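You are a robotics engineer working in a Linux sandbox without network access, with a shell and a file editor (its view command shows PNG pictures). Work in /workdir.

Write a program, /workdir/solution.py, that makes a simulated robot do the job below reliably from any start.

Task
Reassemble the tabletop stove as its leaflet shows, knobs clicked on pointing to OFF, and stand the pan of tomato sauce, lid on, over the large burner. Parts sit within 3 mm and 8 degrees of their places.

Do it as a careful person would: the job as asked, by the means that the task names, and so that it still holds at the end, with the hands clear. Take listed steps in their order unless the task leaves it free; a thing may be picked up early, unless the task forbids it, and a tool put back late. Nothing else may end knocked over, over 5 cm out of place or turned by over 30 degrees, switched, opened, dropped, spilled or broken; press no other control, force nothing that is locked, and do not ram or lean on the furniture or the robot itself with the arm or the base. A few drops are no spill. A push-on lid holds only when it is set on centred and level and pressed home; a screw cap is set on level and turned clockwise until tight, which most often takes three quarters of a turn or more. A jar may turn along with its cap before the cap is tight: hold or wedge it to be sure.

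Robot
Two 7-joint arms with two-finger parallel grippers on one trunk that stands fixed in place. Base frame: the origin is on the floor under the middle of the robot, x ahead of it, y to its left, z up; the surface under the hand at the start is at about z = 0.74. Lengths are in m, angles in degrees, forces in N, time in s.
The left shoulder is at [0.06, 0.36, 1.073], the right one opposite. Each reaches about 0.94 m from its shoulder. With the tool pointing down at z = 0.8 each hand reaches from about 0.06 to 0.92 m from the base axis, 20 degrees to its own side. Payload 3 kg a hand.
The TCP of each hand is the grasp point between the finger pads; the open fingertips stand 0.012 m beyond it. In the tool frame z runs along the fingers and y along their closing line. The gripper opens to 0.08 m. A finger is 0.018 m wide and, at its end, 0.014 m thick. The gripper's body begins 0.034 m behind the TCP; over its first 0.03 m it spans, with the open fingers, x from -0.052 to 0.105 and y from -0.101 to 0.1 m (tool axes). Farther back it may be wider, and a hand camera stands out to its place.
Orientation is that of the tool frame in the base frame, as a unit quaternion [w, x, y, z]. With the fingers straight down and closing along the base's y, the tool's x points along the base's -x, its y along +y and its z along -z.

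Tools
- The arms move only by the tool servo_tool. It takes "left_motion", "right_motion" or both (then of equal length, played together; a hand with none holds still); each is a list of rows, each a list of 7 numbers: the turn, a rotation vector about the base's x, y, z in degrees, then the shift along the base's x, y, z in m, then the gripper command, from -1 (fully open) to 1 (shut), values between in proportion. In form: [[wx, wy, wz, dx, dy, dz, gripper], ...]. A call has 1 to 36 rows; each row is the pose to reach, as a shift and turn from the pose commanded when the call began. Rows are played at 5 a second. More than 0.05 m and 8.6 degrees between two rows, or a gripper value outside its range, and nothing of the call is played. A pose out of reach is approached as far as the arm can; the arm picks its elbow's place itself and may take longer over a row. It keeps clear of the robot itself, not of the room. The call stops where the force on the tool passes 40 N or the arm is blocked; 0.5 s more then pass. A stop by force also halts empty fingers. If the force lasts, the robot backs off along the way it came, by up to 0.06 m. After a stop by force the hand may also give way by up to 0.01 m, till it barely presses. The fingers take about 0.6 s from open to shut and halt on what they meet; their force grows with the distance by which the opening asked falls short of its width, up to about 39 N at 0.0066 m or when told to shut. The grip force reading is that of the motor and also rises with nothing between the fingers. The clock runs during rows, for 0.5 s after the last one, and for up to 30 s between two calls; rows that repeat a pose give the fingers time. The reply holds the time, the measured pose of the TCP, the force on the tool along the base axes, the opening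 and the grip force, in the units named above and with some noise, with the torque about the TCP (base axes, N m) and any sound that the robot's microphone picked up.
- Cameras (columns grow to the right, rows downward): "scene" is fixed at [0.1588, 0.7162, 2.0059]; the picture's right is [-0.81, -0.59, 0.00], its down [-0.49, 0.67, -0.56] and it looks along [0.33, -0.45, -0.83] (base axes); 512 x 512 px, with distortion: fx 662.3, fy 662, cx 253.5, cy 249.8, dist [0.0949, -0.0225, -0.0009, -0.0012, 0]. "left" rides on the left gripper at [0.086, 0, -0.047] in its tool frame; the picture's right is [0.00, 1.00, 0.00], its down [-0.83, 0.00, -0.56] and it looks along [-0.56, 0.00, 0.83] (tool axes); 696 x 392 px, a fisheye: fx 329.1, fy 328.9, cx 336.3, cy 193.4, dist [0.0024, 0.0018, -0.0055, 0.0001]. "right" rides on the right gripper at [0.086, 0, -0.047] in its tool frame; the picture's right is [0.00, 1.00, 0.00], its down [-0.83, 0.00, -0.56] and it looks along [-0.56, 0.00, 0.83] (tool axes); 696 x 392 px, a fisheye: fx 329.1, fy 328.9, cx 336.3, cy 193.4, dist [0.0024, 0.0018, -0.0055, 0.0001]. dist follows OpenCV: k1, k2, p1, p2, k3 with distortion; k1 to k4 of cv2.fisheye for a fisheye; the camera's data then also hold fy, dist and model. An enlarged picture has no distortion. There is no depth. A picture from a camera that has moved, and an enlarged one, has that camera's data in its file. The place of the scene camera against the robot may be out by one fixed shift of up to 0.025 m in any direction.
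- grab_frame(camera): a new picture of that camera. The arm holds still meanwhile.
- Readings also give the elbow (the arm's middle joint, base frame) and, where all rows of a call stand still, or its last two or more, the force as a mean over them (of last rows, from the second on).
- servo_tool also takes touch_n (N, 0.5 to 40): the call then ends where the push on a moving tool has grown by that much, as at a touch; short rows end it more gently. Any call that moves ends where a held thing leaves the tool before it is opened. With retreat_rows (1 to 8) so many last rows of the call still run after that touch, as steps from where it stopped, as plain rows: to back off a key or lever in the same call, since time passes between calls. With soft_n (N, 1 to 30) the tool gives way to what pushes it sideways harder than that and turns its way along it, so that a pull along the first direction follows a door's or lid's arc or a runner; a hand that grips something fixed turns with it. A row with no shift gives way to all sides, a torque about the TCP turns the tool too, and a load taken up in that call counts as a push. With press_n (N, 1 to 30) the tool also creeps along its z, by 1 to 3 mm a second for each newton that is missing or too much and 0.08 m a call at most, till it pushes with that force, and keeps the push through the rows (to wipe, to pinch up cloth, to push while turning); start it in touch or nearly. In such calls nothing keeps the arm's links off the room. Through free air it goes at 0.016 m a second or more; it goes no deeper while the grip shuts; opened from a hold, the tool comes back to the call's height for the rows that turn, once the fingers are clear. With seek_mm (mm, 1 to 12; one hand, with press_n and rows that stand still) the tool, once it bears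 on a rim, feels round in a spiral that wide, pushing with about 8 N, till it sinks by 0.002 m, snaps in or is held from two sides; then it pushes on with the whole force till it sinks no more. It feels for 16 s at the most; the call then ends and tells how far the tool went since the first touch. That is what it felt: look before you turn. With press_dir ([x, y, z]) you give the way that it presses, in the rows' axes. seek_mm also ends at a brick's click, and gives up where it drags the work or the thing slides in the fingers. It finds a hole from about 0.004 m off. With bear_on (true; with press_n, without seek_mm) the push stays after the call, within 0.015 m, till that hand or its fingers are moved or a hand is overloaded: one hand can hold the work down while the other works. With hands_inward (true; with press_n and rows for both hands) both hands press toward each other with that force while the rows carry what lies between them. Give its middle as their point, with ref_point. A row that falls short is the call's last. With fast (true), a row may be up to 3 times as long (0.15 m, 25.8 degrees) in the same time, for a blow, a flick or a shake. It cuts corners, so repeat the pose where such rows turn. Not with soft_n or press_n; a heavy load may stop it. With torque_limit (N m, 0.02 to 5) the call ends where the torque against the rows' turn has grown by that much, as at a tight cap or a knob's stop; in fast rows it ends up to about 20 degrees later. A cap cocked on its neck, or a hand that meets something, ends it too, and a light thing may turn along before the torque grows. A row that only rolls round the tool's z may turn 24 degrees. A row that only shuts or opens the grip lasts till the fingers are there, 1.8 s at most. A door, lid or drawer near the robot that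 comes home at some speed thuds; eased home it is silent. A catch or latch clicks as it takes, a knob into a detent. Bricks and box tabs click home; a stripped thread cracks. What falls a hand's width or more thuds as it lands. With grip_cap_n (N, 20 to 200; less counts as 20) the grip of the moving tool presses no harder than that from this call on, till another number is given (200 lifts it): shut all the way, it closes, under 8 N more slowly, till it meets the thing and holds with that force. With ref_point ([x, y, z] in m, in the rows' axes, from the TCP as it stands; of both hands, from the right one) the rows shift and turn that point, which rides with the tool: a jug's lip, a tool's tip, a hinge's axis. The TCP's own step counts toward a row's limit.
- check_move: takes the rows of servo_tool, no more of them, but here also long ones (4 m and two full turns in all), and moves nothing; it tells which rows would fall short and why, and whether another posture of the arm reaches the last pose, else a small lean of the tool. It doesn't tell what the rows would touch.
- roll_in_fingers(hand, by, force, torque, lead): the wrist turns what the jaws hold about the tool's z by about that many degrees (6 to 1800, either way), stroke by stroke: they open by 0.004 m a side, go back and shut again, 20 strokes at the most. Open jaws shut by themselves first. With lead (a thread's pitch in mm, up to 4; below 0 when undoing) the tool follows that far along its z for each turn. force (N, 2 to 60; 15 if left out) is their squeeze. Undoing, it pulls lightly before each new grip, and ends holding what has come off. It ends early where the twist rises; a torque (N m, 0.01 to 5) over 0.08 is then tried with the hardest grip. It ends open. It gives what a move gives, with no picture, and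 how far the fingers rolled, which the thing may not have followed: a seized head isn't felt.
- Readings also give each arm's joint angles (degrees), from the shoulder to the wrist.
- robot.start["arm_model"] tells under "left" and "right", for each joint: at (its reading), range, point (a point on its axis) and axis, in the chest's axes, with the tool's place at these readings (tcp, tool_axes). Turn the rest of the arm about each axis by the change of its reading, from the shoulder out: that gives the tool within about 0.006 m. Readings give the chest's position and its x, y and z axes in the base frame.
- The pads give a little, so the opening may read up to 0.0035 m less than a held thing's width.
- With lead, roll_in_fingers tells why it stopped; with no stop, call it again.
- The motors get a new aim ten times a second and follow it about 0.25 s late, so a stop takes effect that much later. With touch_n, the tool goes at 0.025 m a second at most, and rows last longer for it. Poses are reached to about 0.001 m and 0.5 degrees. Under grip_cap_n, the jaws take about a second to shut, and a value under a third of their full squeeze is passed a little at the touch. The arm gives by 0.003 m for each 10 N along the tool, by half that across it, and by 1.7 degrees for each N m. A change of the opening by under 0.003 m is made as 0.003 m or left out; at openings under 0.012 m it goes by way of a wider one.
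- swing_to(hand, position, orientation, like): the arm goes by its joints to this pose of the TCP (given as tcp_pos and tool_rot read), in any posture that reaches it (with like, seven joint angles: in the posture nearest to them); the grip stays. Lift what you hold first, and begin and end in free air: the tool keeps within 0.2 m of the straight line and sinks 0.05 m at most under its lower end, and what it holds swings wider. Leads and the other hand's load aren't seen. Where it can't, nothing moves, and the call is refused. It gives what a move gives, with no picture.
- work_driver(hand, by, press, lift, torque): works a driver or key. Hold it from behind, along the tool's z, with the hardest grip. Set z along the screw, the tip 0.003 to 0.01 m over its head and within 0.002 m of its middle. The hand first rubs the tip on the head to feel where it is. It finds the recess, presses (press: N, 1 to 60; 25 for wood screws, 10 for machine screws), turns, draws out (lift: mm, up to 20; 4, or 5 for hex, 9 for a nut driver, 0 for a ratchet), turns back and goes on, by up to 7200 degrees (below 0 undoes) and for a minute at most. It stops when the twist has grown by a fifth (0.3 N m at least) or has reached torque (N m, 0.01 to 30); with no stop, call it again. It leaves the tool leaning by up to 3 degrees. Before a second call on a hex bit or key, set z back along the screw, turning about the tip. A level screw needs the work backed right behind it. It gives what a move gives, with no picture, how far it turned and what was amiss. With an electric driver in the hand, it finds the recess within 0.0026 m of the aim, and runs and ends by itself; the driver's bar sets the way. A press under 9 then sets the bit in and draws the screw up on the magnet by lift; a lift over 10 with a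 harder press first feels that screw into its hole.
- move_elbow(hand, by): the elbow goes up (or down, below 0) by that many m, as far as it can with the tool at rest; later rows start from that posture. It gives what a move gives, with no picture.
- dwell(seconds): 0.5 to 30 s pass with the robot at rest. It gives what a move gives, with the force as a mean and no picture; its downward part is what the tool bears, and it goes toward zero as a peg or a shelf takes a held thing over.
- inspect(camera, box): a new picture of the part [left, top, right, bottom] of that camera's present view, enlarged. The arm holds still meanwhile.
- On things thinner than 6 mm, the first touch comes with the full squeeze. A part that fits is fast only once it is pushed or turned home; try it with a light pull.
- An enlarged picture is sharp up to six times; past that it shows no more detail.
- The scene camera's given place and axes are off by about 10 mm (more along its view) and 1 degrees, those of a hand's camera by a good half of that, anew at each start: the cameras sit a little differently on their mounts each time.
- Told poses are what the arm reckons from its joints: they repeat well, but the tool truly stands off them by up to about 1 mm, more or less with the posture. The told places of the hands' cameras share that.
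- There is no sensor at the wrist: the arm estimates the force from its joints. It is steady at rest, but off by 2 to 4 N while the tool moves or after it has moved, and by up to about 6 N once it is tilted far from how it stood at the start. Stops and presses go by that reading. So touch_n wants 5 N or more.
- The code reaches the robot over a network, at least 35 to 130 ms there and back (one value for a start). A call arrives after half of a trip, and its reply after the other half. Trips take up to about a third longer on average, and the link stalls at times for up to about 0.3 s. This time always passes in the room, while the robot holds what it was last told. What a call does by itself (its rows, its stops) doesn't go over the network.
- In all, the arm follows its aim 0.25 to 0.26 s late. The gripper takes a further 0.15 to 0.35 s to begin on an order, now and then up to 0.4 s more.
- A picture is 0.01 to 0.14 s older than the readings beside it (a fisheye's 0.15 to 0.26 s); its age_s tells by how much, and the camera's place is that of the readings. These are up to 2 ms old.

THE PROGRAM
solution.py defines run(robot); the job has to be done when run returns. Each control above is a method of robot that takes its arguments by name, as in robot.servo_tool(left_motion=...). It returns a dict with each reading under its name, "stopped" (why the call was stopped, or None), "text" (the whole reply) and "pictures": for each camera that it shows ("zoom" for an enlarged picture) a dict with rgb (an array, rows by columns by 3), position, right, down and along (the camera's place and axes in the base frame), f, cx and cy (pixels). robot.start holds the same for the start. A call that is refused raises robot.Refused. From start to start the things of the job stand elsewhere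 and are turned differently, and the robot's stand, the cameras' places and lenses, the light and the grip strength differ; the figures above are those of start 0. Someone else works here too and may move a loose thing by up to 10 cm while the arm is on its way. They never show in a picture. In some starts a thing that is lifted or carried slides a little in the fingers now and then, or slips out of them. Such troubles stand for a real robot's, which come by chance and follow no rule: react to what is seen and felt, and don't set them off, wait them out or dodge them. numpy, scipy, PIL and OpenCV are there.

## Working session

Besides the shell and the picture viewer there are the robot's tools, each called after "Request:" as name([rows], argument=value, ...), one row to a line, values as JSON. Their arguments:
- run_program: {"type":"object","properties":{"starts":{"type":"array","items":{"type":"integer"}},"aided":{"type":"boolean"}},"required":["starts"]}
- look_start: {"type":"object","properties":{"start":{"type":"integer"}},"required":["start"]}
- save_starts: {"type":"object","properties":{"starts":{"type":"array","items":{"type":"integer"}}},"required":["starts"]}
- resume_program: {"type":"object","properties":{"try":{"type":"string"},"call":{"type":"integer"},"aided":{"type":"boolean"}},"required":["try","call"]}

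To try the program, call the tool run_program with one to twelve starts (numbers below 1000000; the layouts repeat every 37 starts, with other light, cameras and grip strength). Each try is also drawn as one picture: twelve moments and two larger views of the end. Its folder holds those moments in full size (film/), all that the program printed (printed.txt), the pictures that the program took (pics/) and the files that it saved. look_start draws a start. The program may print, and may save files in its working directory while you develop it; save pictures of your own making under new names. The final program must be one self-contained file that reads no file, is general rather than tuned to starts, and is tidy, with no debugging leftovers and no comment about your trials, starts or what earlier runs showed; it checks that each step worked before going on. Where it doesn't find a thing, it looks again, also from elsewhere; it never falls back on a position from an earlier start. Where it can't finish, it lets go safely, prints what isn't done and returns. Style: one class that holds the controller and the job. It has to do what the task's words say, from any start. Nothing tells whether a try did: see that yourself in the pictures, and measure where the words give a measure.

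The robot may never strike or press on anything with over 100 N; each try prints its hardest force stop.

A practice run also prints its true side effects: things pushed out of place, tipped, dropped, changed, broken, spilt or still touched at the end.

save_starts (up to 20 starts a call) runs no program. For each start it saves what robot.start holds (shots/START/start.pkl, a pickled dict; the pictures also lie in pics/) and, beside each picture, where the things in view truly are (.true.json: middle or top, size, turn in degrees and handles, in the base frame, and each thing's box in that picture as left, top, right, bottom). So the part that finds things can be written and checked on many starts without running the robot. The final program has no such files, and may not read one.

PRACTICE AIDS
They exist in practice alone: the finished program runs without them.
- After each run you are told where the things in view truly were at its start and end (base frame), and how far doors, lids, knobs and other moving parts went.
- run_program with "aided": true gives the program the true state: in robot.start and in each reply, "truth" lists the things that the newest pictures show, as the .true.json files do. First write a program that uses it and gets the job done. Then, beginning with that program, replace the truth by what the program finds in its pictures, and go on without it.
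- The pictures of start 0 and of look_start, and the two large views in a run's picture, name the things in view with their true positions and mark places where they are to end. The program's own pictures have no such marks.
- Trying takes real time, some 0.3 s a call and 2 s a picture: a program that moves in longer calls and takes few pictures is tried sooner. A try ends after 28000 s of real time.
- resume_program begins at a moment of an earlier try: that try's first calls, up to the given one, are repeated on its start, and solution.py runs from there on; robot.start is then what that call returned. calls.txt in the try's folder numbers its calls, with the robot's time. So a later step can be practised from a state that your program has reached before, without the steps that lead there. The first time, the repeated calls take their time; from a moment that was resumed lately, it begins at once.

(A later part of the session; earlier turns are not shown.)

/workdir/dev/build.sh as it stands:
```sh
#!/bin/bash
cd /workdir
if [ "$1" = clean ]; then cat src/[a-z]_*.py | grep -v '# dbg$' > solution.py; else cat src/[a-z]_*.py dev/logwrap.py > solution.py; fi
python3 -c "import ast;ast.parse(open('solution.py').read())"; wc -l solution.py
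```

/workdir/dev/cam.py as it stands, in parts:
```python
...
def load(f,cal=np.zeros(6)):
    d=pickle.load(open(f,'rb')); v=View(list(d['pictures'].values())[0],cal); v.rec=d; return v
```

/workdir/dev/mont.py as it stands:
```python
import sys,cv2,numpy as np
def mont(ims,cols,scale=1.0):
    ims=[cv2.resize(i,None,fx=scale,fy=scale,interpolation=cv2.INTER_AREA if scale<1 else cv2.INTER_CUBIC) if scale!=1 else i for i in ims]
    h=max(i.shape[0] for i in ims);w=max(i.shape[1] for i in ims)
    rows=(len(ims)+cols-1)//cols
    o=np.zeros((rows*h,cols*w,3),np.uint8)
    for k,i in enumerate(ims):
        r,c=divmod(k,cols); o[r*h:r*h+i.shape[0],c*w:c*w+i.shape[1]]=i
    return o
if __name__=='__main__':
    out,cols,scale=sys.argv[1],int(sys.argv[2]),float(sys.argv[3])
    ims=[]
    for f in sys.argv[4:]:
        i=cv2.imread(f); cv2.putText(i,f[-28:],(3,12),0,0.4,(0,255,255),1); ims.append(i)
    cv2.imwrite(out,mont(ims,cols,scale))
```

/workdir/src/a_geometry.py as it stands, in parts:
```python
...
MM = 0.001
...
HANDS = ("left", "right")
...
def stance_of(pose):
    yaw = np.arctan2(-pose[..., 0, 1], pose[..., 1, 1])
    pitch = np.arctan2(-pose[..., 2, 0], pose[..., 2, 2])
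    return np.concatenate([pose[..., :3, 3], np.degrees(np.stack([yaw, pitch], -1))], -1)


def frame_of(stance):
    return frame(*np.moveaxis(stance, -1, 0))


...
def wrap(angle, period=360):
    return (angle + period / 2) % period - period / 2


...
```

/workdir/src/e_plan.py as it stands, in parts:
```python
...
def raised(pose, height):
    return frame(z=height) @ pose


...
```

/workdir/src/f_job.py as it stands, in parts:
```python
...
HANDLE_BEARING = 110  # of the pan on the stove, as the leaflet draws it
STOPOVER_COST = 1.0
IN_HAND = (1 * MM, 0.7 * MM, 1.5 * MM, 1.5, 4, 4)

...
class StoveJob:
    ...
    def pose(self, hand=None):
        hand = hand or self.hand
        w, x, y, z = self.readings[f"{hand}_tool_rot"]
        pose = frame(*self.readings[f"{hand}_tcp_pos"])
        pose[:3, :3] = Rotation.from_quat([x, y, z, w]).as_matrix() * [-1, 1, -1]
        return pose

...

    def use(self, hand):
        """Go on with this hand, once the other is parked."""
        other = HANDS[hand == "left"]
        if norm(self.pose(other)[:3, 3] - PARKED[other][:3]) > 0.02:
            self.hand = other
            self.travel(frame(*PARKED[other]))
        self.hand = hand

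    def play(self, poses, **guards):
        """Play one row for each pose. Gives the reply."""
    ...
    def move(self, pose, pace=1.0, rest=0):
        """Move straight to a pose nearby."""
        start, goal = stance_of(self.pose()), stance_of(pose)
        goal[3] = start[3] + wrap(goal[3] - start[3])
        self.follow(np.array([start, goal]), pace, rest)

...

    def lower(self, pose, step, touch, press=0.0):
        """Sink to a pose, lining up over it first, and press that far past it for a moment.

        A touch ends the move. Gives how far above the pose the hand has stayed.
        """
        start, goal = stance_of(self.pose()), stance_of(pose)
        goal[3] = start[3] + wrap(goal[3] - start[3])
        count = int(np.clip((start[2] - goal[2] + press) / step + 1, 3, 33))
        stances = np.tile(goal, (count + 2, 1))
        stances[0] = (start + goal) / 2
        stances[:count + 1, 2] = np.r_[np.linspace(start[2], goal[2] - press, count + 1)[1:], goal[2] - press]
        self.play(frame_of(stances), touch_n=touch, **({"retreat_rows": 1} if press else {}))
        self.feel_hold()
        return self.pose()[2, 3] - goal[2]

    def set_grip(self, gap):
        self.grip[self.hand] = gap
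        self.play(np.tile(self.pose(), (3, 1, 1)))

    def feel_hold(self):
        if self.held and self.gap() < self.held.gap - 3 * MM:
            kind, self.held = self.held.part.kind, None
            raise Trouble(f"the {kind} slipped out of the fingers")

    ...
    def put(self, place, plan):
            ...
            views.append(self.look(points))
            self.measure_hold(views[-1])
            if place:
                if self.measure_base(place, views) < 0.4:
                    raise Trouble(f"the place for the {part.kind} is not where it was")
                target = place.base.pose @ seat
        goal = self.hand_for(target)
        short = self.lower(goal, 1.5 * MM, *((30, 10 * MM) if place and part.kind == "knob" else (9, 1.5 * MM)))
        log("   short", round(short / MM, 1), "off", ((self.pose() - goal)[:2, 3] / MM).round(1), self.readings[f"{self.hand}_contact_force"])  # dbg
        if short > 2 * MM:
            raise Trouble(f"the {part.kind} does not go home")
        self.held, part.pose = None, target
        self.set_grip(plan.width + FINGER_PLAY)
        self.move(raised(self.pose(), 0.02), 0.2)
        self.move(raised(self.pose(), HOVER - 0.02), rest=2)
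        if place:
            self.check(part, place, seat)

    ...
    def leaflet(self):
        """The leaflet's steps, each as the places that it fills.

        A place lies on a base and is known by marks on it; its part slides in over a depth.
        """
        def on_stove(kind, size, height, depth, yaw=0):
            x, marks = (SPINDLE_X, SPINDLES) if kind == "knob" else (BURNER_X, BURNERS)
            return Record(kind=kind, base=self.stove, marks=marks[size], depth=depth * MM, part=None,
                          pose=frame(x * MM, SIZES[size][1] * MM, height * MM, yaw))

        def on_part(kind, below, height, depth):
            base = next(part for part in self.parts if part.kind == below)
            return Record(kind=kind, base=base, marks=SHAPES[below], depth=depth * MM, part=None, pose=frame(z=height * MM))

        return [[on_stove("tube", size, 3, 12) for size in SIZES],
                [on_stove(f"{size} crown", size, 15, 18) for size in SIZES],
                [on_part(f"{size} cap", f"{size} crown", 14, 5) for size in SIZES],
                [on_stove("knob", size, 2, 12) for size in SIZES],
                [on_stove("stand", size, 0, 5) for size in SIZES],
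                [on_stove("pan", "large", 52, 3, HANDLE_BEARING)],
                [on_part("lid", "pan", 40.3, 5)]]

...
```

```bash
cd /workdir && cat runs/010_start1/dbg.txt | cut -c1-200 | head -90
```

```text
[21] right calibrated [ 586.9 -126.7  789.2    0.4    0. ] 0.42 [0.83, 0.8, 0.83, 0.83, 0.8, 0.82]
[40] left calibrated [ 586.6 -126.4  789.8    0.6    0. ] 0.61 [0.82, 0.78, 0.81, 0.78, 0.77, 0.78]
[40] found lid [ 685.  -444.8  739.7   -0.     0. ] 0.86 0.66
[40] found large cap [ 788.2 -137.8  738.8   -0.     0. ] 0.9 0.65
[40] found small cap [ 794.1 -308.6  739.4    0.     0. ] 0.9 0.62
[40] found knob [ 567.  -452.7  738.8  -14.1    0. ] 0.86 0.62
[40] found knob [ 552.8 -390.4  738.7   41.1    0. ] 0.88 0.62
[40] found knob [ 482.9 -460.3  738.7   69.6    0. ] 0.89 0.61
[40] found medium cap [ 770.5 -238.4  738.9    0.     0. ] 0.89 0.61
[40] found stand [611.4 185.7 739.4   6.    0. ] 0.89 0.4
[40] found stand [567.9 349.  739.6   2.6   0. ] 0.86 0.38
[40] found tube [737.2  36.7 740.    0.    0. ] 0.65 0.38
[40] found stand [833.5 190.7 739.2  20.8   0. ] 0.85 0.36
[40] found tube [826.  -66.8 740.    0.    0. ] 0.65 0.36
[40] found small crown [741.8 435.9 740.6  36.7   0. ] 0.72 0.34
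[40] found large crown [717.4 334.2 740.9  16.1   0. ] 0.69 0.32
[40] found tube [782.6  76.1 739.9  -0.    0. ] 0.6 0.31
[40] found pan [ 897.3 -440.4  739.3 -106.9    0.1] 0.65 0.27
[40] found medium crown [909.2 328.4 739.2 -34.3   0. ] 0.69 0.23
[40] 80s tube [782.6  76.1 740.    0.    0. ] -> place left [-130.    4.] [   0.615   -0.126    0.82  -129.363    4.   ] 1.7
[43]    above [781.3  76.1 739.4  -0.    0. ] 0.73 81
[45]    close [781.2  76.4 739.5   0.    0.1] 0.92 81 off [0.8 0.2 0.5]
[47]    gap 0.0132 of 0.014
[51]    hold [ 0.4 -0.3  0.3] [0.1 0.  0.2] 0.9 53
[51]    base [ 0.2  0.1 -0.1] 0.78 282
[53]    hold [ 0.1 -0.  -0. ] [-0.1  1.1 -0.1] 0.82 53
[53]    base [-0.2 -0.1  0. ] 0.7 468
[54]    short 0.8 off [ 0.3 -0.2] [-1.4, 1.9, 3.6]
[58]    base [0.  0.1 0.1] 0.75 268
[58]    CHECK tube [ 0.1 -0.5  0.2] [ 0.4 -0.   0. ] 0.87 61
[58] 134s tube [737.2  36.7 740.   -0.    0. ] -> place right [180.  -0.] [   0.616   -0.271    0.819 -179.356    0.002] 1.9
[63]    above [736.6  37.4 739.4  -0.    0. ] 0.81 81
[65]    close [736.4  37.  739.1  -0.    0.1] 0.91 81 off [ 0.2 -0.3 -0.3]
[66]    gap 0.0132 of 0.014
[70]    hold [ 0.2  0.  -0.1] [ 0.  -0.1  0. ] 0.9 53
[70]    base [-0.3 -0.1 -0.4] 0.82 229
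[72]    hold [ 0. -0.  0.] [-0.1  0.7 -0. ] 0.82 53
[72]    base [ 0.  -0.2 -0.1] 0.74 397
[73]    short 0.8 off [0.4 0.1] [-2.8, 0.5, 3.9]
[77]    base [-0.1  0.2  0.3] 0.77 230
[77]    CHECK tube [0.1 0.3 0.2] [ 0.4 -0.2 -0. ] 0.85 61
[77] 170s tube [826.  -66.8 740.   -0.    0. ] -> place right [150.  25.] [  0.613   0.02    0.822 140.475  24.994] 2.6
[80]    above [825.7 -66.2 739.6   0.    0. ] 0.85 81
[82]    close [825.5 -66.4 738.3  -0.    0.1] 0.92 81 off [ 1.2 -0.3 -1.2]
[84]    gap 0.0133 of 0.014
[88]    hold [-0.1  0.   0.3] [-0.1  0.3 -0.4] 0.89 49
[88]    base [ 0.6 -0.7 -0.3] 0.82 201
[90]    hold [ 0.  0. -0.] [0.1 0.1 0.2] 0.9 50
[90]    base [-0.1 -0.1  0.1] 0.74 367
[91]    short 0.6 off [0.6 0.1] [-0.9, 0.5, 4.5]
[95]    base [ 0.1  0.3 -0.2] 0.83 242
[95]    CHECK tube [ 0.9 -0.2  0.4] [-0.3 -0.7 -0. ] 0.83 61
[95] 195s large crown [717.4 334.2 740.   16.1   0. ] -> place left [-4.  4.] [  0.615   0.018   0.819 -19.49    4.014] 1.0
[99]    above [717.5 334.5 739.7  15.4   0. ] 0.66 348
[101]    close [717.6 334.7 740.   15.6   0. ] 0.76 313 off [0.1 0.3 0. ]
[102]    gap 0.0596 of 0.06
[106]    hold [-0.  -0.1  0. ] [-0.1 -0.   0. ] 0.67 304
[106]    base [-0.8 -0.1  0.4] 0.78 242
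[108]    hold [-0.1  0.   0. ] [-0.1  0.1 -0.3] 0.68 304
[108]    base [-0.1  0.2  0.1] 0.67 423
[109]    short 3.4 off [0.3 0.7] [0.2, 1.6, -1.0]
[109] TROUBLE the large crown does not go home
Traceback (most recent call last):
  File "solution.py", line 1154, in run
    _run(Logged())
    ~~~~^^^^^^^^^^
  File "solution.py", line 1126, in run
    StoveJob(robot).run()
    ~~~~~~~~~~~~~~~~~~~^^
  File "solution.py", line 1117, in run
    self.put(place, plan)
    ~~~~~~~~^^^^^^^^^^^^^
  File "solution.py", line 1041, in put
    raise Trouble(f"the {part.kind} does not go home")
<run_path>.Trouble: the large crown does not go home
```

```bash
cd /workdir && cat > dev/calls.py <<'EOF'
import pickle,sys,numpy as np
np.set_printoptions(suppress=True,precision=4,linewidth=200)
st,log=pickle.load(open(sys.argv[1]+'/log.pkl','rb'))
for i in map(int,sys.argv[2:]):
    n,kw,r=log[i-1]; print('---',i,n,{k:(v if 'motion' not in k else (len(v),np.round(v[-1],4).tolist())) for k,v in kw.items()})
    print('\n'.join(l for l in r.get('text','').split('\n') if not any(w in l for w in('joint','elbow','chest','tool_rot','truth')))[:900])
EOF
python3 dev/calls.py runs/010_start1 109 91; python3 -c "
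import pickle
st,log=pickle.load(open('/workdir/runs/010_start1/log.pkl','rb')); print(log[108][2].keys()); print(log[107][2].keys()); print(log[107][2]['truth'])"
```

```text
--- 109 servo_tool {'left_motion': (19, [-0.4132, -0.1899, 0.3819, 0.0003, 0.0006, -0.0234, 1.0]), 'touch_n': 9, 'retreat_rows': 1}
time_s: 223.8
left_tcp_pos: [0.6143, 0.0191, 0.8224]
left_contact_force: [0.2, 1.6, -1.0]
left_moment: [-0.26, -0.06, 0.08]
left_finger_gap: 0.0596
left_grip_force: 27.8
right_tcp_pos: [0.3595, -0.56, 1.0695]
right_contact_force: [-1.2, 1.9, 0.5]
right_moment: [-0.11, -0.15, -0.04]
right_finger_gap: 0.0223
right_grip_force: 0.0
a touch in row 16; it went on from row 19
--- 91 servo_tool {'right_motion': (15, [0.3079, 0.3324, -0.0853, 0.0001, -0.0002, -0.0173, 1.0]), 'touch_n': 9, 'retreat_rows': 1}
time_s: 190.8
left_tcp_pos: [0.3594, 0.5801, 1.05]
left_contact_force: [-0.3, 1.4, 0.8]
left_moment: [-0.11, -0.13, 0.02]
left_finger_gap: 0.0222
left_grip_force: 0.0
right_tcp_pos: [0.6132, 0.0193, 0.8213]
right_contact_force: [-0.9, 0.5, 4.5]
right_moment: [0.06, -0.05, 0.23]
right_finger_gap: 0.0133
right_grip_force: 28.1
dict_keys(['stopped', 'text', 'time_s', 'left_tcp_pos', 'left_tool_rot', 'left_contact_force', 'left_moment', 'left_finger_gap', 'left_grip_force', 'left_joint angles', 'left_elbow', 'right_tcp_pos', 'right_tool_rot', 'right_contact_force', 'right_moment', 'right_finger_gap', 'right_grip_force', 'right_joint angles', 'right_elbow', "left joints allow a turn about the tool's z of", 'a touch in row 16; it went on from row 19', 'chest position', 'chest axes', 'truth', 'pictures'])
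dict_keys(['stopped', 'text', '1.74 times; it has an f, cx and cy of its own', 'truth', 'pictures'])
[{'name': 'tabletop stove', 'centre': [0.587, -0.126, 0.779], 'size': [0.44, 0.21, 0.079], 'yaw': -90.0, 'tilt': 0, 'foot_top_z': [0.74, 0.819]}, {'name': 'mixer tube', 'centre': [0.617, -0.271, 0.809], 'size': [0.014, 0.014, 0.03], 'yaw': -76.0, 'tilt': 0, 'foot_top_z': [0.794, 0.824]}, {'name': 'large burner crown', 'centre': [0.609, 0.018, 0.837], 'size': [0.06, 0.069, 0.019], 'yaw': -90.0, 'tilt': 0, 'foot_top_z': [0.828, 0.847]}, {'name': 'large flame cap', 'centre': [0.788, -0.137, 0.745], 'size': [0.06, 0.06, 0.01], 'yaw': -103.0, 'tilt': 0, 'foot_top_z': [0.74, 0.75]}, {'name': 'pan stand', 'centre': [0.611, 0.186, 0.766], 'size': [0.121, 0.121, 0.052], 'yaw': -84.0, 'tilt': 0, 'foot_top_z': [0.74, 0.792]}, {'name': 'mixer tube', 'centre': [0.615, -0.127, 0.809], 'size': [0.014, 0.014, 0.03], 'yaw': -111.0, 'tilt': 0, 'foot_top_z': [0.794, 0.824]}, {'name': 'medium burner crown', 'centre': [0.905, 0.33, 0.749], 'size': [0.05, 0.059, 0.019], 'yaw': -125.0, 'tilt': 0, 'foot_top_z': [0.74, 0.759]}, {'name': 'medium flame cap', 'centre': [0.77, -0.238, 0.745], 'size': [0.05, 0.05, 0.01], 'yaw': -71.0, 'tilt': 0, 'foot_top_z': [0.74, 0.75]}, {'name': 'pan stand', 'centre': [0.833, 0.191, 0.766], 'size': [0.121, 0.121, 0.052], 'yaw': -69.0, 'tilt': 0, 'foot_top_z': [0.74, 0.792]}, {'name': 'mixer tube', 'centre': [0.614, 0.019, 0.809], 'size': [0.014, 0.014, 0.03], 'yaw': -102.0, 'tilt': 0, 'foot_top_z': [0.794, 0.824]}, {'name': 'small burner crown', 'centre': [0.739, 0.434, 0.749], 'size': [0.04, 0.049, 0.019], 'yaw': -54.0, 'tilt': 0, 'foot_top_z': [0.74, 0.759]}, {'name': 'small flame cap', 'centre': [0.794, -0.308, 0.745], 'size': [0.04, 0.04, 0.01], 'yaw': -90.0,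 'tilt': 0, 'foot_top_z': [0.74, 0.75]}, {'name': 'pan stand', 'centre': [0.568, 0.349, 0.766], 'size': [0.121, 0.121, 0.052], 'yaw': -88.0, 'tilt': 0, 'foot_top_z': [0.74, 0.792]}, {'name': 'small sauce pan', 'centre': [0.881, -0.492, 0.762], 'size': [0.251, 0.142, 0.045], 'yaw': -107.0, 'tilt': 0, 'foot_top_z': [0.74, 0.785]}, {'name': 'pan lid', 'centre': [0.684, -0.444, 0.759], 'size': [0.144, 0.144, 0.039], 'yaw': -92.0, 'tilt': 0, 'foot_top_z': [0.74, 0.779]}, {'name': 'control knob', 'centre': [0.566, -0.452, 0.752], 'size': [0.032, 0.032, 0.025], 'yaw': -104.0, 'tilt': 0, 'foot_top_z': [0.74, 0.765]}]
```

```bash
cd /workdir && python3 - <<'EOF'
s=open('/workdir/src/f_job.py').read()
a=s.index("    def lower("); b=s.index("    def set_grip(")
s=s[:a]+'''    def lower(self, pose, step, touch, press=0.0):
        """Sink to a pose, lining up over it first, and press that far past it for a moment.

        A touch ends the move. Gives how far above the pose the hand has stayed.
        """
        start, goal, free = stance_of(self.pose()), stance_of(pose), self.push()
        goal[3] = start[3] + wrap(goal[3] - start[3])
        count = int(np.clip((start[2] - goal[2] + press) / step + 1, 3, 34))
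        stances = np.tile(goal, (count + 1, 1))
        stances[0] = (start + goal) / 2
        stances[:, 2] = np.r_[np.linspace(start[2], goal[2] - press, count + 1)[1:], goal[2] - press]
        self.play(frame_of(stances), touch_n=touch)
        self.feel_hold()
        short, push = self.pose()[2, 3] - goal[2], self.push() - free
        log("   short", round(short / MM, 1), "off", ((self.pose() - pose)[:2, 3] / MM).round(1), "push", round(push, 1))  # dbg
        if push > 6:
            self.play(np.tile(raised(self.pose(), (push - 3) * ARM_GIVE), (2, 1, 1)))
            log("   eased", round((self.pose()[2, 3] - goal[2]) / MM, 1), round(self.push() - free, 1))  # dbg
        return short

'''+s[b:]
s=s.replace('''    def use(self''','''    def push(self):
        return self.readings[f"{self.hand}_contact_force"][2]

    def use(self''')
s=s.replace("STOPOVER_COST = 1.0","STOPOVER_COST = 1.0\nARM_GIVE = 0.3 * MM  # for each newton")
s=s.replace('''        log("   short", round(short / MM, 1), "off", ((self.pose() - goal)[:2, 3] / MM).round(1), self.readings[f"{self.hand}_contact_force"])  # dbg\n''','')
s=s.replace('on_stove("tube", size, 3, 12)','on_stove("tube", size, 3.8, 12)').replace("if short > 2 * MM:","if short > 3 * MM:")
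open('/workdir/src/f_job.py','w').write(s)
EOF
dev/build.sh
```

```text
1168 solution.py
```

Request:
run_program(starts=[1], aided=true)

```text
start 1: the program ran to its end; ended at 366 s after 183 calls; force stops 0; side effects: hb crown1 is still touched; picture: runs/011_start1/film.png
truly, at the start (base frame, m): tabletop stove middle [0.587, -0.126, 0.779], turned -90.0 degrees; mixer tube middle [0.737, 0.037, 0.755], turned -78.0 degrees; large burner crown middle [0.714, 0.334, 0.749], turned -74.0 degrees; large flame cap middle [0.788, -0.137, 0.745], turned -103.0 degrees; pan stand middle [0.611, 0.186, 0.766], turned -84.0 degrees; mixer tube middle [0.782, 0.076, 0.755], turned -111.0 degrees; medium burner crown middle [0.905, 0.33, 0.749], turned -125.0 degrees; medium flame cap middle [0.77, -0.238, 0.745], turned -71.0 degrees; pan stand middle [0.833, 0.191, 0.766], turned -69.0 degrees; mixer tube middle [0.825, -0.066, 0.755], turned -92.0 degrees; small burner crown middle [0.739, 0.434, 0.749], turned -54.0 degrees; small flame cap middle [0.794, -0.308, 0.745], turned -90.0 degrees; pan stand middle [0.568, 0.349, 0.766], turned -88.0 degrees; small sauce pan middle [0.881, -0.492, 0.762], turned -107.0 degrees; pan lid middle [0.684, -0.444, 0.759], turned -92.0 degrees; control knob middle [0.552, -0.39, 0.752], turned -47.0 degrees
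truly, at the end (base frame, m): tabletop stove middle [0.587, -0.126, 0.779], turned -90.0 degrees; large burner crown middle [0.61, 0.019, 0.815], turned -90.0 degrees; large flame cap middle [0.788, -0.137, 0.745], turned -103.0 degrees; pan stand middle [0.611, 0.186, 0.766], turned -84.0 degrees; mixer tube middle [0.615, -0.126, 0.809], turned -111.0 degrees; medium burner crown middle [0.611, -0.127, 0.833], turned -89.0 degrees; medium flame cap middle [0.77, -0.238, 0.745], turned -71.0 degrees; pan stand middle [0.91, 0.22, 0.766], turned -72.0 degrees; small burner crown middle [0.613, -0.271, 0.815], turned -90.0 degrees; small flame cap middle [0.794, -0.308, 0.745], turned -90.0 degrees; pan stand middle [0.568, 0.349, 0.766], turned -88.0 degrees; small sauce pan middle [0.881, -0.492, 0.762], turned -107.0 degrees; pan lid middle [0.684, -0.444, 0.759], turned -92.0 degrees; control knob middle [0.552, -0.39, 0.752], turned -47.0 degrees; control knob middle [0.566, -0.452, 0.752], turned -104.0 degrees; control knob middle [0.482, -0.459, 0.752], turned -22.0 degrees
in run
    StoveJob(robot).run()
    ~~~~~~~~~~~~~~~~~~~^^
  File "solution.py", line 1125, in run
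    self.put(place, plan)
    ~~~~~~~~^^^^^^^^^^^^^
  File "solution.py", line 1049, in put
    raise Trouble(f"the {part.kind} does not go home")
<run_path>.Trouble: the medium crown does not go home
```

```bash
cd /workdir && grep -v "found\|calibrated" runs/011_start1/dbg.txt | cut -c1-200 | sed -n '28,100p'; python3 dev/calls.py runs/011_start1 183
```

```text
[81]    close [825.5 -66.5 738.9  -0.    0.1] 0.92 81 off [ 0.6 -0.4 -0.6]
[83]    gap 0.0134 of 0.014
[87]    hold [-0.1 -0.   0.3] [-0.4 -0.  -1.3] 0.89 49
[87]    base [-0.9 -0.4  0.1] 0.81 199
[89]    hold [ 0. -0. -0.] [0.2 0.1 0.5] 0.92 49
[89]    base [-0.  -0.   0.1] 0.81 367
[90]    short -0.3 off [-0.4  0.2] push 2.2
[94]    base [-0.2 -0.1  0. ] 0.83 233
[94]    CHECK tube [ 0.2 -0.2  0.3] [-0.2 -0.5 -0. ] 0.85 61
[94] 194s large crown [718.  334.4 740.   15.7   0. ] -> place left [56.  4.] [ 0.614  0.019  0.819 40.278  4.03 ] 1.0
[98]    gone stand 210 0.1
[98] TROUBLE something has been moved
[100] 208s large crown [718.  334.4 740.   15.7   0. ] -> place left [56.  4.] [ 0.614  0.019  0.819 40.278  4.03 ] 1.0
[102]    above [717.9 334.8 740.1  15.5   0. ] 0.7 346
[103]    short 0.4 off [0.1 0.7] push -0.8
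[104]    close [717.7 334.7 740.2  15.6   0.1] 0.75 312 off [-0.8 -0.3 -0.4]
[106]    gap 0.0594 of 0.06
[110]    hold [-0.6 -0.1 -0. ] [0.2 0.4 0. ] 0.68 302
[110]    base [-0.5  0.3  0.5] 0.74 238
[112]    hold [-0.1 -0.   0. ] [ 0.   0.2 -0.1] 0.66 301
[112]    base [-0.1  0.1  0.2] 0.66 428
[113]    short 1.3 off [ 0.5 -0.5] push 4.9
[117]    base [-0.2  0.1  0.4] 0.71 138
[117]    CHECK large crown [ 0.5 -0.2  0.8] [ 0.2  0.  -0.3] 0.61 314
[117] 235s small crown [743.  435.9 740.   36.1   0. ] -> stopover left [36. -0.] [ 0.4    0.26   0.754  0.383 -0.   ] 1.4
[120]    above [743.  436.1 740.3  35.8   0. ] 0.67 261
[121]    short 0.1 off [-0.2  0.1] push 2.1
[122]    close [742.6 436.1 740.3  36.    0.1] 0.78 236 off [-0.2  0.  -0.1]
[123]    gap 0.0394 of 0.04
[128]    hold [-0.2  0.  -0. ] [0.1 0.  0.1] 0.75 213
[129]    short 0.4 off [0.1 0.2] push 6.9
[130]    eased 0.4 3.8
[133] 262s small crown [400.  260.  740.    0.4   0. ] -> place right [ 0. -0.] [ 0.615 -0.271  0.82   0.383  0.002] 0.9
[137]    above [400.8 259.9 739.5   0.3   0. ] 0.65 261
[138]    short -0.7 off [-0.6  0.2] push 0.3
[139]    close [400.9 259.9 739.    0.3   0.1] 0.78 240 off [ 0.7 -0.2  0.3]
[140]    gap 0.0394 of 0.04
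[144]    hold [-0.1 -0.1  0.6] [ 0.  -0.1 -0.3] 0.69 222
[144]    base [ 0.8  0.  -1.5] 0.84 228
[146]    hold [-0.1 -0.   0. ] [-0.1  0.  -0. ] 0.69 222
[146]    base [ 0.2 -0.1 -0.1] 0.75 423
[147]    short 1.2 off [1.3 0. ] push 7.5
[148]    eased 1.2 4.9
[152]    base [-0.  -0.3  0.4] 0.79 159
[152]    CHECK small crown [1.2 0.3 0.9] [-0.1  0.3 -0.2] 0.63 226
[152] 297s medium crown [908.7 326.9 740.  -34.6   0. ] -> stopover left [135.  35.] [  0.373  -0.299   0.757 170.443  35.   ] 6.0
[156]    above [908.5 327.5 740.4 -34.8   0. ] 0.8 290
[157]    short -0.3 off [0.3 0.1] push 1.6
[158]    close [908.5 327.4 740.5 -34.8   0.1] 0.81 248 off [-0.2  0.2  0.3]
[159]    gap 0.0486 of 0.05
[166]    hold [ 0.1  0.1 -0.1] [-0.1 -0.1  0.1] 0.77 238
[167]    short 0.6 off [ 0.7 -0.5] push 5.4
[170] 341s medium crown [ 380.  -300.   740.     0.4    0. ] -> place left [0. 4.] [ 0.616 -0.127  0.819  0.443  3.997] 0.9
[173]    above [ 379.8 -300.3  740.2    0.1    0. ] 0.62 306
[174]    short -0.3 off [0.3 0.2] push -0.4
[175]    close [ 380.1 -300.5  740.5    0.1    0. ] 0.77 279 off [-0.2 -0.4  0.6]
[176]    gap 0.0494 of 0.05
[180]    hold [ 0.   0.  -0.3] [-0.2 -0.1 -0. ] 0.66 270
[180]    base [-0.1  0.3  0.7] 0.75 237
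[182]    hold [-0.1 -0.   0.1] [-0.   0.2  0.1] 0.64 270
[182]    base [-0.2 -0.   0. ] 0.66 435
[183]    ! stopped in row 9 (left hand): the force on the tool changed by as much as was asked; the commanded pose now lies on the row's line, as far along as the tool got None
[183]    short 18.4 off [ 0.5 -0.4] push -2.4
[183] TROUBLE the medium crown does not go home
Traceback (most recent call last):
  File "solution.py", line 1162, in run
    _run(Logged())
    ~~~~^^^^^^^^^^
  File "solution.py", line 1134, in run
    StoveJob(robot).run()
    ~~~~~~~~~~~~~~~~~~~^^
  File "solution.py", line 1125, in run
    self.put(place, plan)
--- 183 servo_tool {'left_motion': (18, [-0.0185, -0.1574, -0.0279, 0.0006, 0.0004, -0.0245, 1.0]), 'touch_n': 9}
time_s: 366.0
left_tcp_pos: [0.6161, -0.1267, 0.838]
left_contact_force: [-0.1, 0.0, -0.8]
left_moment: [-0.03, -0.02, 0.04]
left_finger_gap: 0.0494
left_grip_force: 28.1
right_tcp_pos: [0.3604, -0.5598, 1.07]
right_contact_force: [-0.7, 0.5, 0.1]
right_moment: [0.17, -0.16, -0.03]
right_finger_gap: 0.0484
right_grip_force: 0.1
stopped in row 9 (left hand): the force on the tool changed by as much as was asked; the commanded pose now lies on the row's line, as far along as the tool got
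```

```bash
cd /workdir && cat > dev/cmd.py <<'EOF'
from lib import *
st,log=pickle.load(open(sys.argv[1]+'/log.pkl','rb')); a,b=int(sys.argv[2]),int(sys.argv[3])
def P(r,h):
    w,x,y,z=r[f'{h}_tool_rot']; return np.array(r[f'{h}_tcp_pos']),Rotation.from_quat([x,y,z,w])
C={h:P(st,h) for h in HANDS}
for i,(n,kw,r) in enumerate(log,1):
    for h in HANDS:
        if f'{h}_motion' in kw:
            row=np.array(kw[f'{h}_motion'][-1]); C[h]=(C[h][0]+row[3:6],Rotation.from_rotvec(row[:3],degrees=True)*C[h][1])
            p,R=P(r,h); touched=r['stopped'] or 'a touch' in r['text']
            if touched: C[h]=(p,R)
            if a<=i<=b: print(i,h[0],len(kw[f'{h}_motion']),'move',(row[3:6]*1000).round(1),row[:3].round(1),'err',((p-C[h][0])*1000).round(1),(R*C[h][1].inv()).as_rotvec(degrees=True).round(2),'F',r[f'{h}_contact_force'],'TOUCH' if touched else '')
EOF
python3 dev/cmd.py runs/011_start1 100 183 | cut -c1-150; python3 - <<'EOF'
import pickle
st,log=pickle.load(open('/workdir/runs/011_start1/log.pkl','rb'))
last=None
for i,(n,kw,r) in enumerate(log,1):
    s=[t['centre'] for t in r.get('truth',[]) if t['name']=='pan stand' and t['centre'][0]>0.8]
    if s and s!=last: print(i,n,s,r.get('time_s')); last=s
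EOF
```

```text
101 l 6 move [  -0.     0.3 -106.1] [0.1 0.  0.1] err [-0.3  0.1 -0.1] [-0.16  0.02 -0.09] F [0.1, 0.9, 0.6] 
103 l 15 move [ -0.2   0.5 -69.7] [ 0.1  0.  -0.1] err [-0.2  0.8  0.3] [-0.25 -0.    0.02] F [-1.0, 0.0, -0.2] 
105 l 1 move [-0.2 -0.8 -0.3] [ 0.2 -0.   0. ] err [-0.4  0.1 -0.5] [-0.06  0.34 -0.03] F [-1.1, 1.0, -0.3] 
106 l 3 move [0. 0. 0.] [0. 0. 0.] err [-0.   0.3 -0.4] [0.1  0.04 0.08] F [-0.9, 0.8, 0.4] 
107 l 2 move [ 0.  0. 20.] [-0.1 -0.2 -0. ] err [-0.1  0.4  0.6] [-0.12 -0.08 -0.01] F [-0.6, 0.1, -0.7] 
108 l 3 move [ 0.   0.  74.3] [0.1 0.2 0. ] err [-0.6  0.4 -0.2] [0.16 0.2  0.07] F [0.3, 1.3, -1.1] 
109 l 13 move [-103.9 -316.7   27.8] [ -0.6  -0.  -15.5] err [-0.3  0.7  0.2] [-0.12  0.12  0.24] F [-0.5, 3.5, -0.7] 
111 l 6 move [ -0.3   0.5 -35. ] [ 0.6 -0.3 -0.2] err [-0.3  0.8  0.2] [ 0.04  0.3  -0.09] F [-0.6, -0.1, 0.5] 
113 l 18 move [ -0.1   0.1 -24.3] [-0.  -0.3  0.5] err [0.1 0.3 2.9] [ 0.14  0.18 -0.03] F [-3.0, 1.5, 5.4] 
114 l 3 move [0. 0. 0.] [0. 0. 0.] err [0.  0.3 2.9] [ 0.14  0.18 -0.03] F [-1.1, 0.1, -0.4] 
115 l 3 move [ 0.  0. 20.] [0. 0. 0.] err [0.1 0.3 0.2] [ 0.13  0.17 -0.03] F [0.0, -0.2, 0.6] 
116 l 4 move [ 0.  0. 50.] [0. 0. 0.] err [-0.3  0.3 -0.1] [ 0.17  0.06 -0.03] F [-0.4, -1.6, -0.8] 
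118 l 13 move [129.1 417.1 -37. ] [ 2.  -2.5 -4.2] err [-0.7 -0.2 -0.3] [-0.08  0.08 -0.06] F [0.2, 1.7, 0.3] 
119 l 3 move [  0.4   0.5 -25.9] [ 0.3 -0.   0. ] err [-0.1  0.3 -0.2] [ 0.06  0.01 -0.1 ] F [-0.6, 0.9, -0.6] 
121 l 15 move [ -0.7  -0.2 -69.8] [-0.1  0.1 -0.4] err [-0.2  0.4 -0.2] [ 0.2  -0.06  0.26] F [-0.6, 2.3, 1.5] 
123 l 3 move [0. 0. 0.] [0. 0. 0.] err [-0.2  0.4 -0.1] [ 0.2  -0.06  0.26] F [-0.4, 2.2, 1.4] 
124 l 2 move [ 0.  0. 20.] [-0.1 -0.  -0. ] err [-0.   0.3 -0.2] [ 0.26 -0.01  0.26] F [-1.3, 1.4, -0.2] 
125 l 2 move [ 0.   0.  43.3] [-0.1 -0.   0. ] err [-0.7  0.2  0. ] [0.32 0.03 0.26] F [-0.2, 1.7, 0.0] 
126 l 13 move [-342.1 -176.    -0.2] [ -0.1   0.1 -35.6] err [-0.6  0.9  0.2] [0.16 0.07 0.21] F [-1.4, 0.9, 1.2] 
127 l 4 move [ -0.2  -0.7 -51.8] [ 0.1 -0.2  0. ] err [-0.5  0.4  0. ] [-0.07  0.08  0.05] F [-1.0, 1.3, 0.1] 
129 l 10 move [  0.1   0.5 -13.3] [ 0.2 -0.   0.1] err [-0.4  0.6  1.9] [ 0.05 -0.21  0.07] F [-0.9, 1.8, 7.0] 
130 l 2 move [0.  0.  1.2] [0. 0. 0.] err [-0.4  0.6  0.7] [ 0.05 -0.21  0.07] F [-0.2, 1.5, 3.9] 
131 l 3 move [0. 0. 0.] [0. 0. 0.] err [-0.2  0.5 -0.3] [ 0.05 -0.21  0.07] F [0.3, 1.0, 1.0] 
132 l 3 move [ 0.  0. 20.] [-0.1 -0.   0. ] err [-0.2  0.4  0.1] [ 0.16 -0.21  0.07] F [0.0, 0.5, -0.7] 
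133 l 4 move [ 0.  0. 50.] [-0.1 -0.   0. ] err [-0.6  0.9  0.2] [-0.18  0.13 -0.05] F [-0.5, 0.6, 0.6] 
134 l 12 move [-40.3 319.5 226. ] [ 0.3  0.  -0.3] err [-0.3  1.1  0. ] [-0.07 -0.1   0.18] F [-0.3, -0.3, 0.7] 
135 r 25 move [  39.9  819.8 -172. ] [-0.1 -0.2  0. ] err [-0.4 -0.7  0.1] [-0.23  0.19  0.08] F [-1.6, 0.8, 0.9] 
136 r 5 move [  0.1   0.6 -74.2] [ 0.1 -0.1  0.2] err [ 0.2 -0.1  0.8] [-0.   -0.04 -0.08] F [-0.3, 0.1, 0.9] 
138 r 16 move [  0.2  -0.7 -71.2] [-0.2  0.2  0.1] err [-0.4  0.1  0.1] [-0.12  0.19 -0.13] F [-0.4, -0.6, 1.2] 
140 r 3 move [0. 0. 0.] [0. 0. 0.] err [-0.4 -0.1 -0.2] [-0.12  0.19 -0.13] F [-0.5, -0.7, 1.2] 
141 r 2 move [ 0.  0. 20.] [0.1 0.  0. ] err [-0.2  0.1 -0.1] [-0.23  0.31 -0.13] F [-0.7, -0.5, -1.6] 
142 r 3 move [ 0.   0.  77.8] [ 0.1  0.  -0. ] err [-0.3  0.1  0.5] [-0.23  0.08 -0.02] F [-0.6, 0.9, -1.3] 
143 r 21 move [ 213.9 -531.3   26.6] [-0.   0.2 -0. ] err [-0.2 -0.5  0.1] [ 0.   -0.02  0.02] F [-0.4, 0.6, -0.1] 
145 r 6 move [  0.8   0.7 -36.6] [-0.2  0.2  0.3] err [-0.7 -0.   0.5] [ 0.12 -0.08  0.17] F [-0.9, 0.0, 0.4] 
147 r 18 move [  0.9  -0.5 -25.1] [-0.1  0.  -0.1] err [ 0.6 -0.   3.2] [ 0.    0.01 -0.09] F [-3.2, -0.6, 7.9] 
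148 r 2 move [0.  0.  1.3] [0. 0. 0.] err [0.2 0.1 1.8] [ 0.    0.13 -0.2 ] F [-0.2, -0.5, 5.3] 
149 r 3 move [0. 0. 0.] [0. 0. 0.] err [0.3 0.1 1.9] [-0.11  0.13 -0.2 ] F [-0.9, 0.2, 1.0] 
150 r 3 move [ 0.  0. 20.] [0.2 0.  0. ] err [-0.7 -0.2  0.2] [-0.34  0.13 -0.2 ] F [-0.3, 0.2, -0.8] 
151 r 4 move [ 0.  0. 50.] [0.2 0.  0. ] err [-0.5 -0.1  0.6] [ 0.12  0.01 -0.21] F [-0.8, 1.1, 0.0] 
153 r 1 move [ 0.   0.  11.3] [-0.5 -0.   0. ] err [-0.6 -0.2  0.4] [-0.11  0.13 -0.2 ] F [-1.1, 1.6, -0.6] 
154 r 13 move [-255.6 -288.6  171.6] [ 0.2 -0.6 -0.3] err [-0.5  0.5 -0.2] [0.12 0.36 0.14] F [0.7, 2.1, 0.3] 
155 l 28 move [ 543.3 -247.7 -222.9] [-41.4  16.6 130. ] err [-0.6  0.4 -0.1] [-0.15 -0.04 -0.14] F [-3.4, 2.0, 0.8] 
157 l 15 move [  0.3   0.5 -69.3] [0.1 0.2 0.1] err [-0.3  0.5 -0.4] [0.02 0.05 0.09] F [-1.9, -0.9, 2.4] 
159 l 3 move [0. 0. 0.] [0. 0. 0.] err [-0.3  0.7 -0.5] [0.02 0.05 0.09] F [-1.5, -0.6, 2.3] 
160 l 2 move [ 0.  0. 20.] [-0.  0.  0.] err [-0.8  0.7 -0.6] [0.06 0.01 0.09] F [-0.1, 1.8, -1.5] 
161 l 3 move [ 0.   0.  76.3] [-0.  0.  0.] err [-0.3  0.  -0.1] [0.24 0.03 0.11] F [-2.5, 1.5, 0.9] 
162 l 23 move [-218.  -195.2   -0.6] [  -0.2    0.2 -108.3] err [-0.8  1.   0.4] [ 0.13 -0.08  0.25] F [1.6, 1.9, 0.9] 
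163 l 23 move [-167.5 -196.8   -0.5] [  -0.2    0.1 -108.4] err [-0.7  0.8  0.5] [-0.04  0.03  0.1 ] F [-0.9, 2.4, -2.2] 
164 l 23 move [-144.8 -239.5   -0.1] [  -0.1   -0.1 -108.1] err [-1.3  0.5 -0.1] [-0.04 -0.03  0.13] F [-1.0, 0.2, 0.1] 
165 l 5 move [  0.6   0.3 -84. ] [ 0.1  0.1 -0. ] err [-1.   0.7 -0.2] [-0.05  0.01 -0.07] F [-3.2, 1.4, -1.7] 
167 l 10 move [ -0.2  -0.2 -13.3] [ 0.  -0.1  0.1] err [-0.3  0.3  2. ] [-0.07 -0.03 -0.14] F [-1.2, -0.1, 3.7] 
168 l 3 move [0. 0. 0.] [0. 0. 0.] err [-0.4  0.4  2. ] [-0.05  0.11 -0.13] F [-1.9, 0.4, -0.1] 
169 l 3 move [ 0.  0. 20.] [ 0. -0.  0.] err [-0.5  0.6  0.1] [-0.07  0.12 -0.13] F [-2.1, 2.1, -0.4] 
170 l 4 move [ 0.  0. 50.] [ 0. -0.  0.] err [-0.1  0.6 -0.6] [-0.09  0.12 -0.13] F [-0.4, 3.3, 0.0] 
171 l 20 move [ 3.3 -0.5 -0.1] [-10.7  13.7  94.3] err [-0.3  0.7 -0.1] [ 0.17  0.17 -0.28] F [-0.3, 0.9, -0.8] 
172 l 20 move [ 3.5 -0.6 -0.6] [-12.7 -12.3  94.5] err [-0.7  0.7 -0.1] [0.04 0.05 0.03] F [0.3, 0.8, 1.4] 
174 l 15 move [  0.3  -0.3 -69.8] [-0.1  0.1 -0.7] err [-0.4  0.9 -0.4] [ 0.16 -0.04  0.28] F [-0.7, 1.5, 1.0] 
176 l 3 move [0. 0. 0.] [0. 0. 0.] err [-0.4  0.9 -0.1] [ 0.16 -0.04  0.28] F [-0.9, 1.7, 0.7] 
177 l 2 move [ 0.  0. 20.] [-0.1 -0.   0. ] err [-0.2  1.  -0.3] [0.29 0.07 0.28] F [-0.8, 2.3, -0.7] 
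178 l 3 move [ 0.   0.  74.7] [-0.1 -0.   0. ] err [-0.2  0.8 -0.2] [0.42 0.08 0.28] F [0.5, 1.3, 0.1] 
179 l 12 move [234.5 173.6  27.1] [-0.1 -0.1  0.4] err [-0.3  0.7 -0.3] [ 0.1  -0.17  0.28] F [-0.4, 2.1, 0.6] 
181 l 6 move [  0.    0.4 -33.8] [ 0.3  0.4 -0. ] err [-1.   0.2 -0.3] [ 0.12 -0.17  0.2 ] F [-0.2, 1.0, 1.6] 
183 l 18 move [  0.6   0.4 -24.5] [-0.  -0.2 -0. ] err [0. 0. 0.] [0. 0. 0.] F [-0.1, 0.0, -0.8] TOUCH
1 servo_tool [[0.833, 0.191, 0.766]] 3.2
41 servo_tool [[0.885, 0.211, 0.766]] 112.1
42 servo_tool [[0.91, 0.22, 0.766]] 113.2
```

```bash
cd /workdir && python3 dev/cmd.py runs/011_start1 36 46 | cut -c1-150;  python3 dev/cmd.py runs/010_start1 36 46 | cut -c1-150; grep -n "^\[40\] 8" runs/011_start1/dbg.txt; python3 dev/calls.py runs/011_start1 39 41 42 | grep -v right_; cat runs/011_start1/printed.txt | head
```

```text
37 l 19 move [   4.9 -147.3   21.5] [  7.5 -10.8 -89.4] err [-0.3  0.1 -0.2] [-0.2   0.09 -0.05] F [-1.0, 0.5, 0.6] 
39 l 18 move [ 23.  159.7  77.8] [-6.2 11.2 79.6] err [-0.2  0.1  0.3] [0.15 0.01 0.04] F [-0.6, -0.3, -0.4] 
41 l 8 move [ 172.8   44.2 -165.2] [  3.   -2.4 -30. ] err [-0.4  0.4 -0.9] [-0.   -0.03  0.18] F [-1.4, 2.1, 0.9] 
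42 l 3 move [ 0.2 -0.2 -4.1] [ 0.1 -0.  -0.1] err [-0.2  0.4 -0.1] [-0.21 -0.13  0.3 ] F [0.6, 2.0, 0.2] 
44 l 16 move [ -1.   -0.1 -71.3] [ 0.2  0.1 -0.1] err [-0.3  0.4 -0.3] [-0.04  0.15 -0.02] F [-0.6, 2.4, 1.0] 
46 l 3 move [0. 0. 0.] [0. 0. 0.] err [-0.3  0.5 -0.3] [-0.04  0.15 -0.02] F [-0.3, 2.5, 1.1] 
37 l 19 move [   4.5 -147.9   22.1] [  7.8 -10.4 -89.4] err [-0.5  0.  -0.7] [ 0.23 -0.16  0.36] F [-0.6, 0.1, -0.3] 
39 l 17 move [ 23.4 160.   78.3] [-7.  10.9 79.4] err [-0.2  0.1  0.2] [0.1  0.04 0.09] F [-0.7, 0.3, -0.7] 
41 l 8 move [ 173.7   44.5 -165.9] [  3.6  -1.8 -19.8] err [-0.5  0.8 -0.3] [ 0.3  -0.08  0.05] F [0.2, -0.2, -0.2] 
42 l 3 move [ 0.2 -0.7 -4.3] [-0.2  0.1  0. ] err [-0.3 -0.1  0.4] [0.25 0.1  0.  ] F [-1.1, 1.7, 1.2] 
44 l 17 move [ -1.5   0.9 -71.3] [ 0.  -0.2  0. ] err [0.1 0.9 0.1] [ 0.2   0.28 -0.04] F [-1.0, 2.2, -0.1] 
46 l 1 move [-0.4 -0.7  0.4] [ 0.  -0.2  0. ] err [ 0.2 -0.   0. ] [ 0.   -0.27 -0.11] F [-1.2, 2.0, 0.9] 
20:[40] 80s tube [781.6  75.9 740.    0.    0. ] -> place left [-140.    4.] [   0.614   -0.127    0.821 -139.66     4.   ] 0.9
--- 39 servo_tool {'left_motion': (18, [-6.1682, 11.1992, 79.6184, 0.023, 0.1597, 0.0778, -1.0])}
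time_s: 79.8
left_tcp_pos: [0.6086, 0.0316, 1.0076]
left_contact_force: [-0.6, -0.3, -0.4]
left_mean force: [-0.77, -0.2, -0.38]
left_moment: [-0.07, -0.16, 0.01]
left_finger_gap: 0.08
left_grip_force: 0.0
--- 41 servo_tool {'left_motion': (8, [2.9888, -2.4382, -30.0484, 0.1728, 0.0442, -0.1652, 0.45])}
time_s: 112.1
left_tcp_pos: [0.7812, 0.076, 0.8412]
left_contact_force: [-1.4, 2.1, 0.9]
left_moment: [-0.35, -0.22, 0.05]
left_finger_gap: 0.0218
left_grip_force: 0.0
--- 42 servo_tool {'left_motion': (3, [0.1362, -0.0468, -0.1301, 0.0002, -0.0002, -0.0041, 0.45])}
time_s: 113.2
left_tcp_pos: [0.7817, 0.0758, 0.8379]
left_contact_force: [0.6, 2.0, 0.2]
left_mean force: [0.27, 2.14, 0.21]
left_moment: [-0.27, -0.07, 0.03]
left_finger_gap: 0.0218
left_grip_force: 0.0
in run
    StoveJob(robot).run()
    ~~~~~~~~~~~~~~~~~~~^^
  File "solution.py", line 1125, in run
    self.put(place, plan)
    ~~~~~~~~^^^^^^^^^^^^^
  File "solution.py", line 1049, in put
    raise Trouble(f"the {part.kind} does not go home")
<run_path>.Trouble: the medium crown does not go home
```

```bash
cd /workdir && for d in runs/009_start11* runs/010_start1 runs/011_start1; do echo $d $(stat -c %y $d/solution.py | cut -c12-19) $(ls -tr $d/pics/*.png | head -1 | xargs stat -c %y | cut -c12-19) $(ls -t $d/pics/*.png | head -1 | xargs stat -c %y | cut -c12-19) $(stat -c %y $d/film.png | cut -c12-19); done; ls -l --time-style=full-iso runs/011_start1/pics/*.png | awk '{print substr($7,1,8), $9}' | sed 's/runs.*pics.//' | tr '\n' ' ' | cut -c1-1500; nproc; uptime
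```

```text
runs/009_start111 14:41:36 00:00:00 00:00:00 00:00:00
runs/009_start112 14:41:34 00:00:00 00:00:00 00:00:00
runs/009_start113 14:41:36 00:00:00 00:00:00 00:00:00
runs/010_start1 15:06:54 00:00:00 00:00:00 00:00:00
runs/011_start1 15:12:31 00:00:00 00:00:00 00:00:00
00:00:00 000_left.png 00:00:00 000_right.png 00:00:00 000_scene.png 00:00:00 004_right.png 00:00:00 006_right.png 00:00:00 009_right.png 00:00:00 011_right.png 00:00:00 014_zoom.png 00:00:00 016_zoom.png 00:00:00 019_zoom.png 00:00:00 022_zoom.png 00:00:00 024_zoom.png 00:00:00 027_zoom.png 00:00:00 031_left.png 00:00:00 034_left.png 00:00:00 036_left.png 00:00:00 039_zoom.png 00:00:00 041_zoom.png 00:00:00 044_zoom.png 00:00:00 047_zoom.png 00:00:00 049_zoom.png 00:00:00 052_zoom.png 00:00:00 056_left.png 00:00:00 058_zoom.png 00:00:00 064_zoom.png 00:00:00 067_zoom.png 00:00:00 073_zoom.png 00:00:00 079_right.png 00:00:00 082_zoom.png 00:00:00 087_zoom.png 00:00:00 090_zoom.png 00:00:00 095_zoom.png 00:00:00 099_right.png 00:00:00 101_zoom.png 00:00:00 108_zoom.png 00:00:00 110_zoom.png 00:00:00 116_zoom.png 00:00:00 121_left.png 00:00:00 123_left.png 00:00:00 125_left.png 00:00:00 127_zoom.png 00:00:00 134_zoom.png 00:00:00 136_zoom.png 00:00:00 142_zoom.png 00:00:00 145_left.png 00:00:00 148_zoom.png 00:00:00 154_zoom.png 00:00:00 164_right.png 00:00:00 167_zoom.png 00:00:00 172_zoom.png 00:00:00 174_zoom.png 00:00:00 181_zoom.png 00:00:00 186_left.png 00:00:00 188_zoom.png 00:00:00 197_zoom.png 00:00:00 205_left.png 00:00:00 207_zoom.png 00:00:00 212_zoom.png 00:00:00 214_zoom.png 
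2
 15:19:58 up  1:33,  0 users,  load average: 0.08, 0.16, 0.23
```

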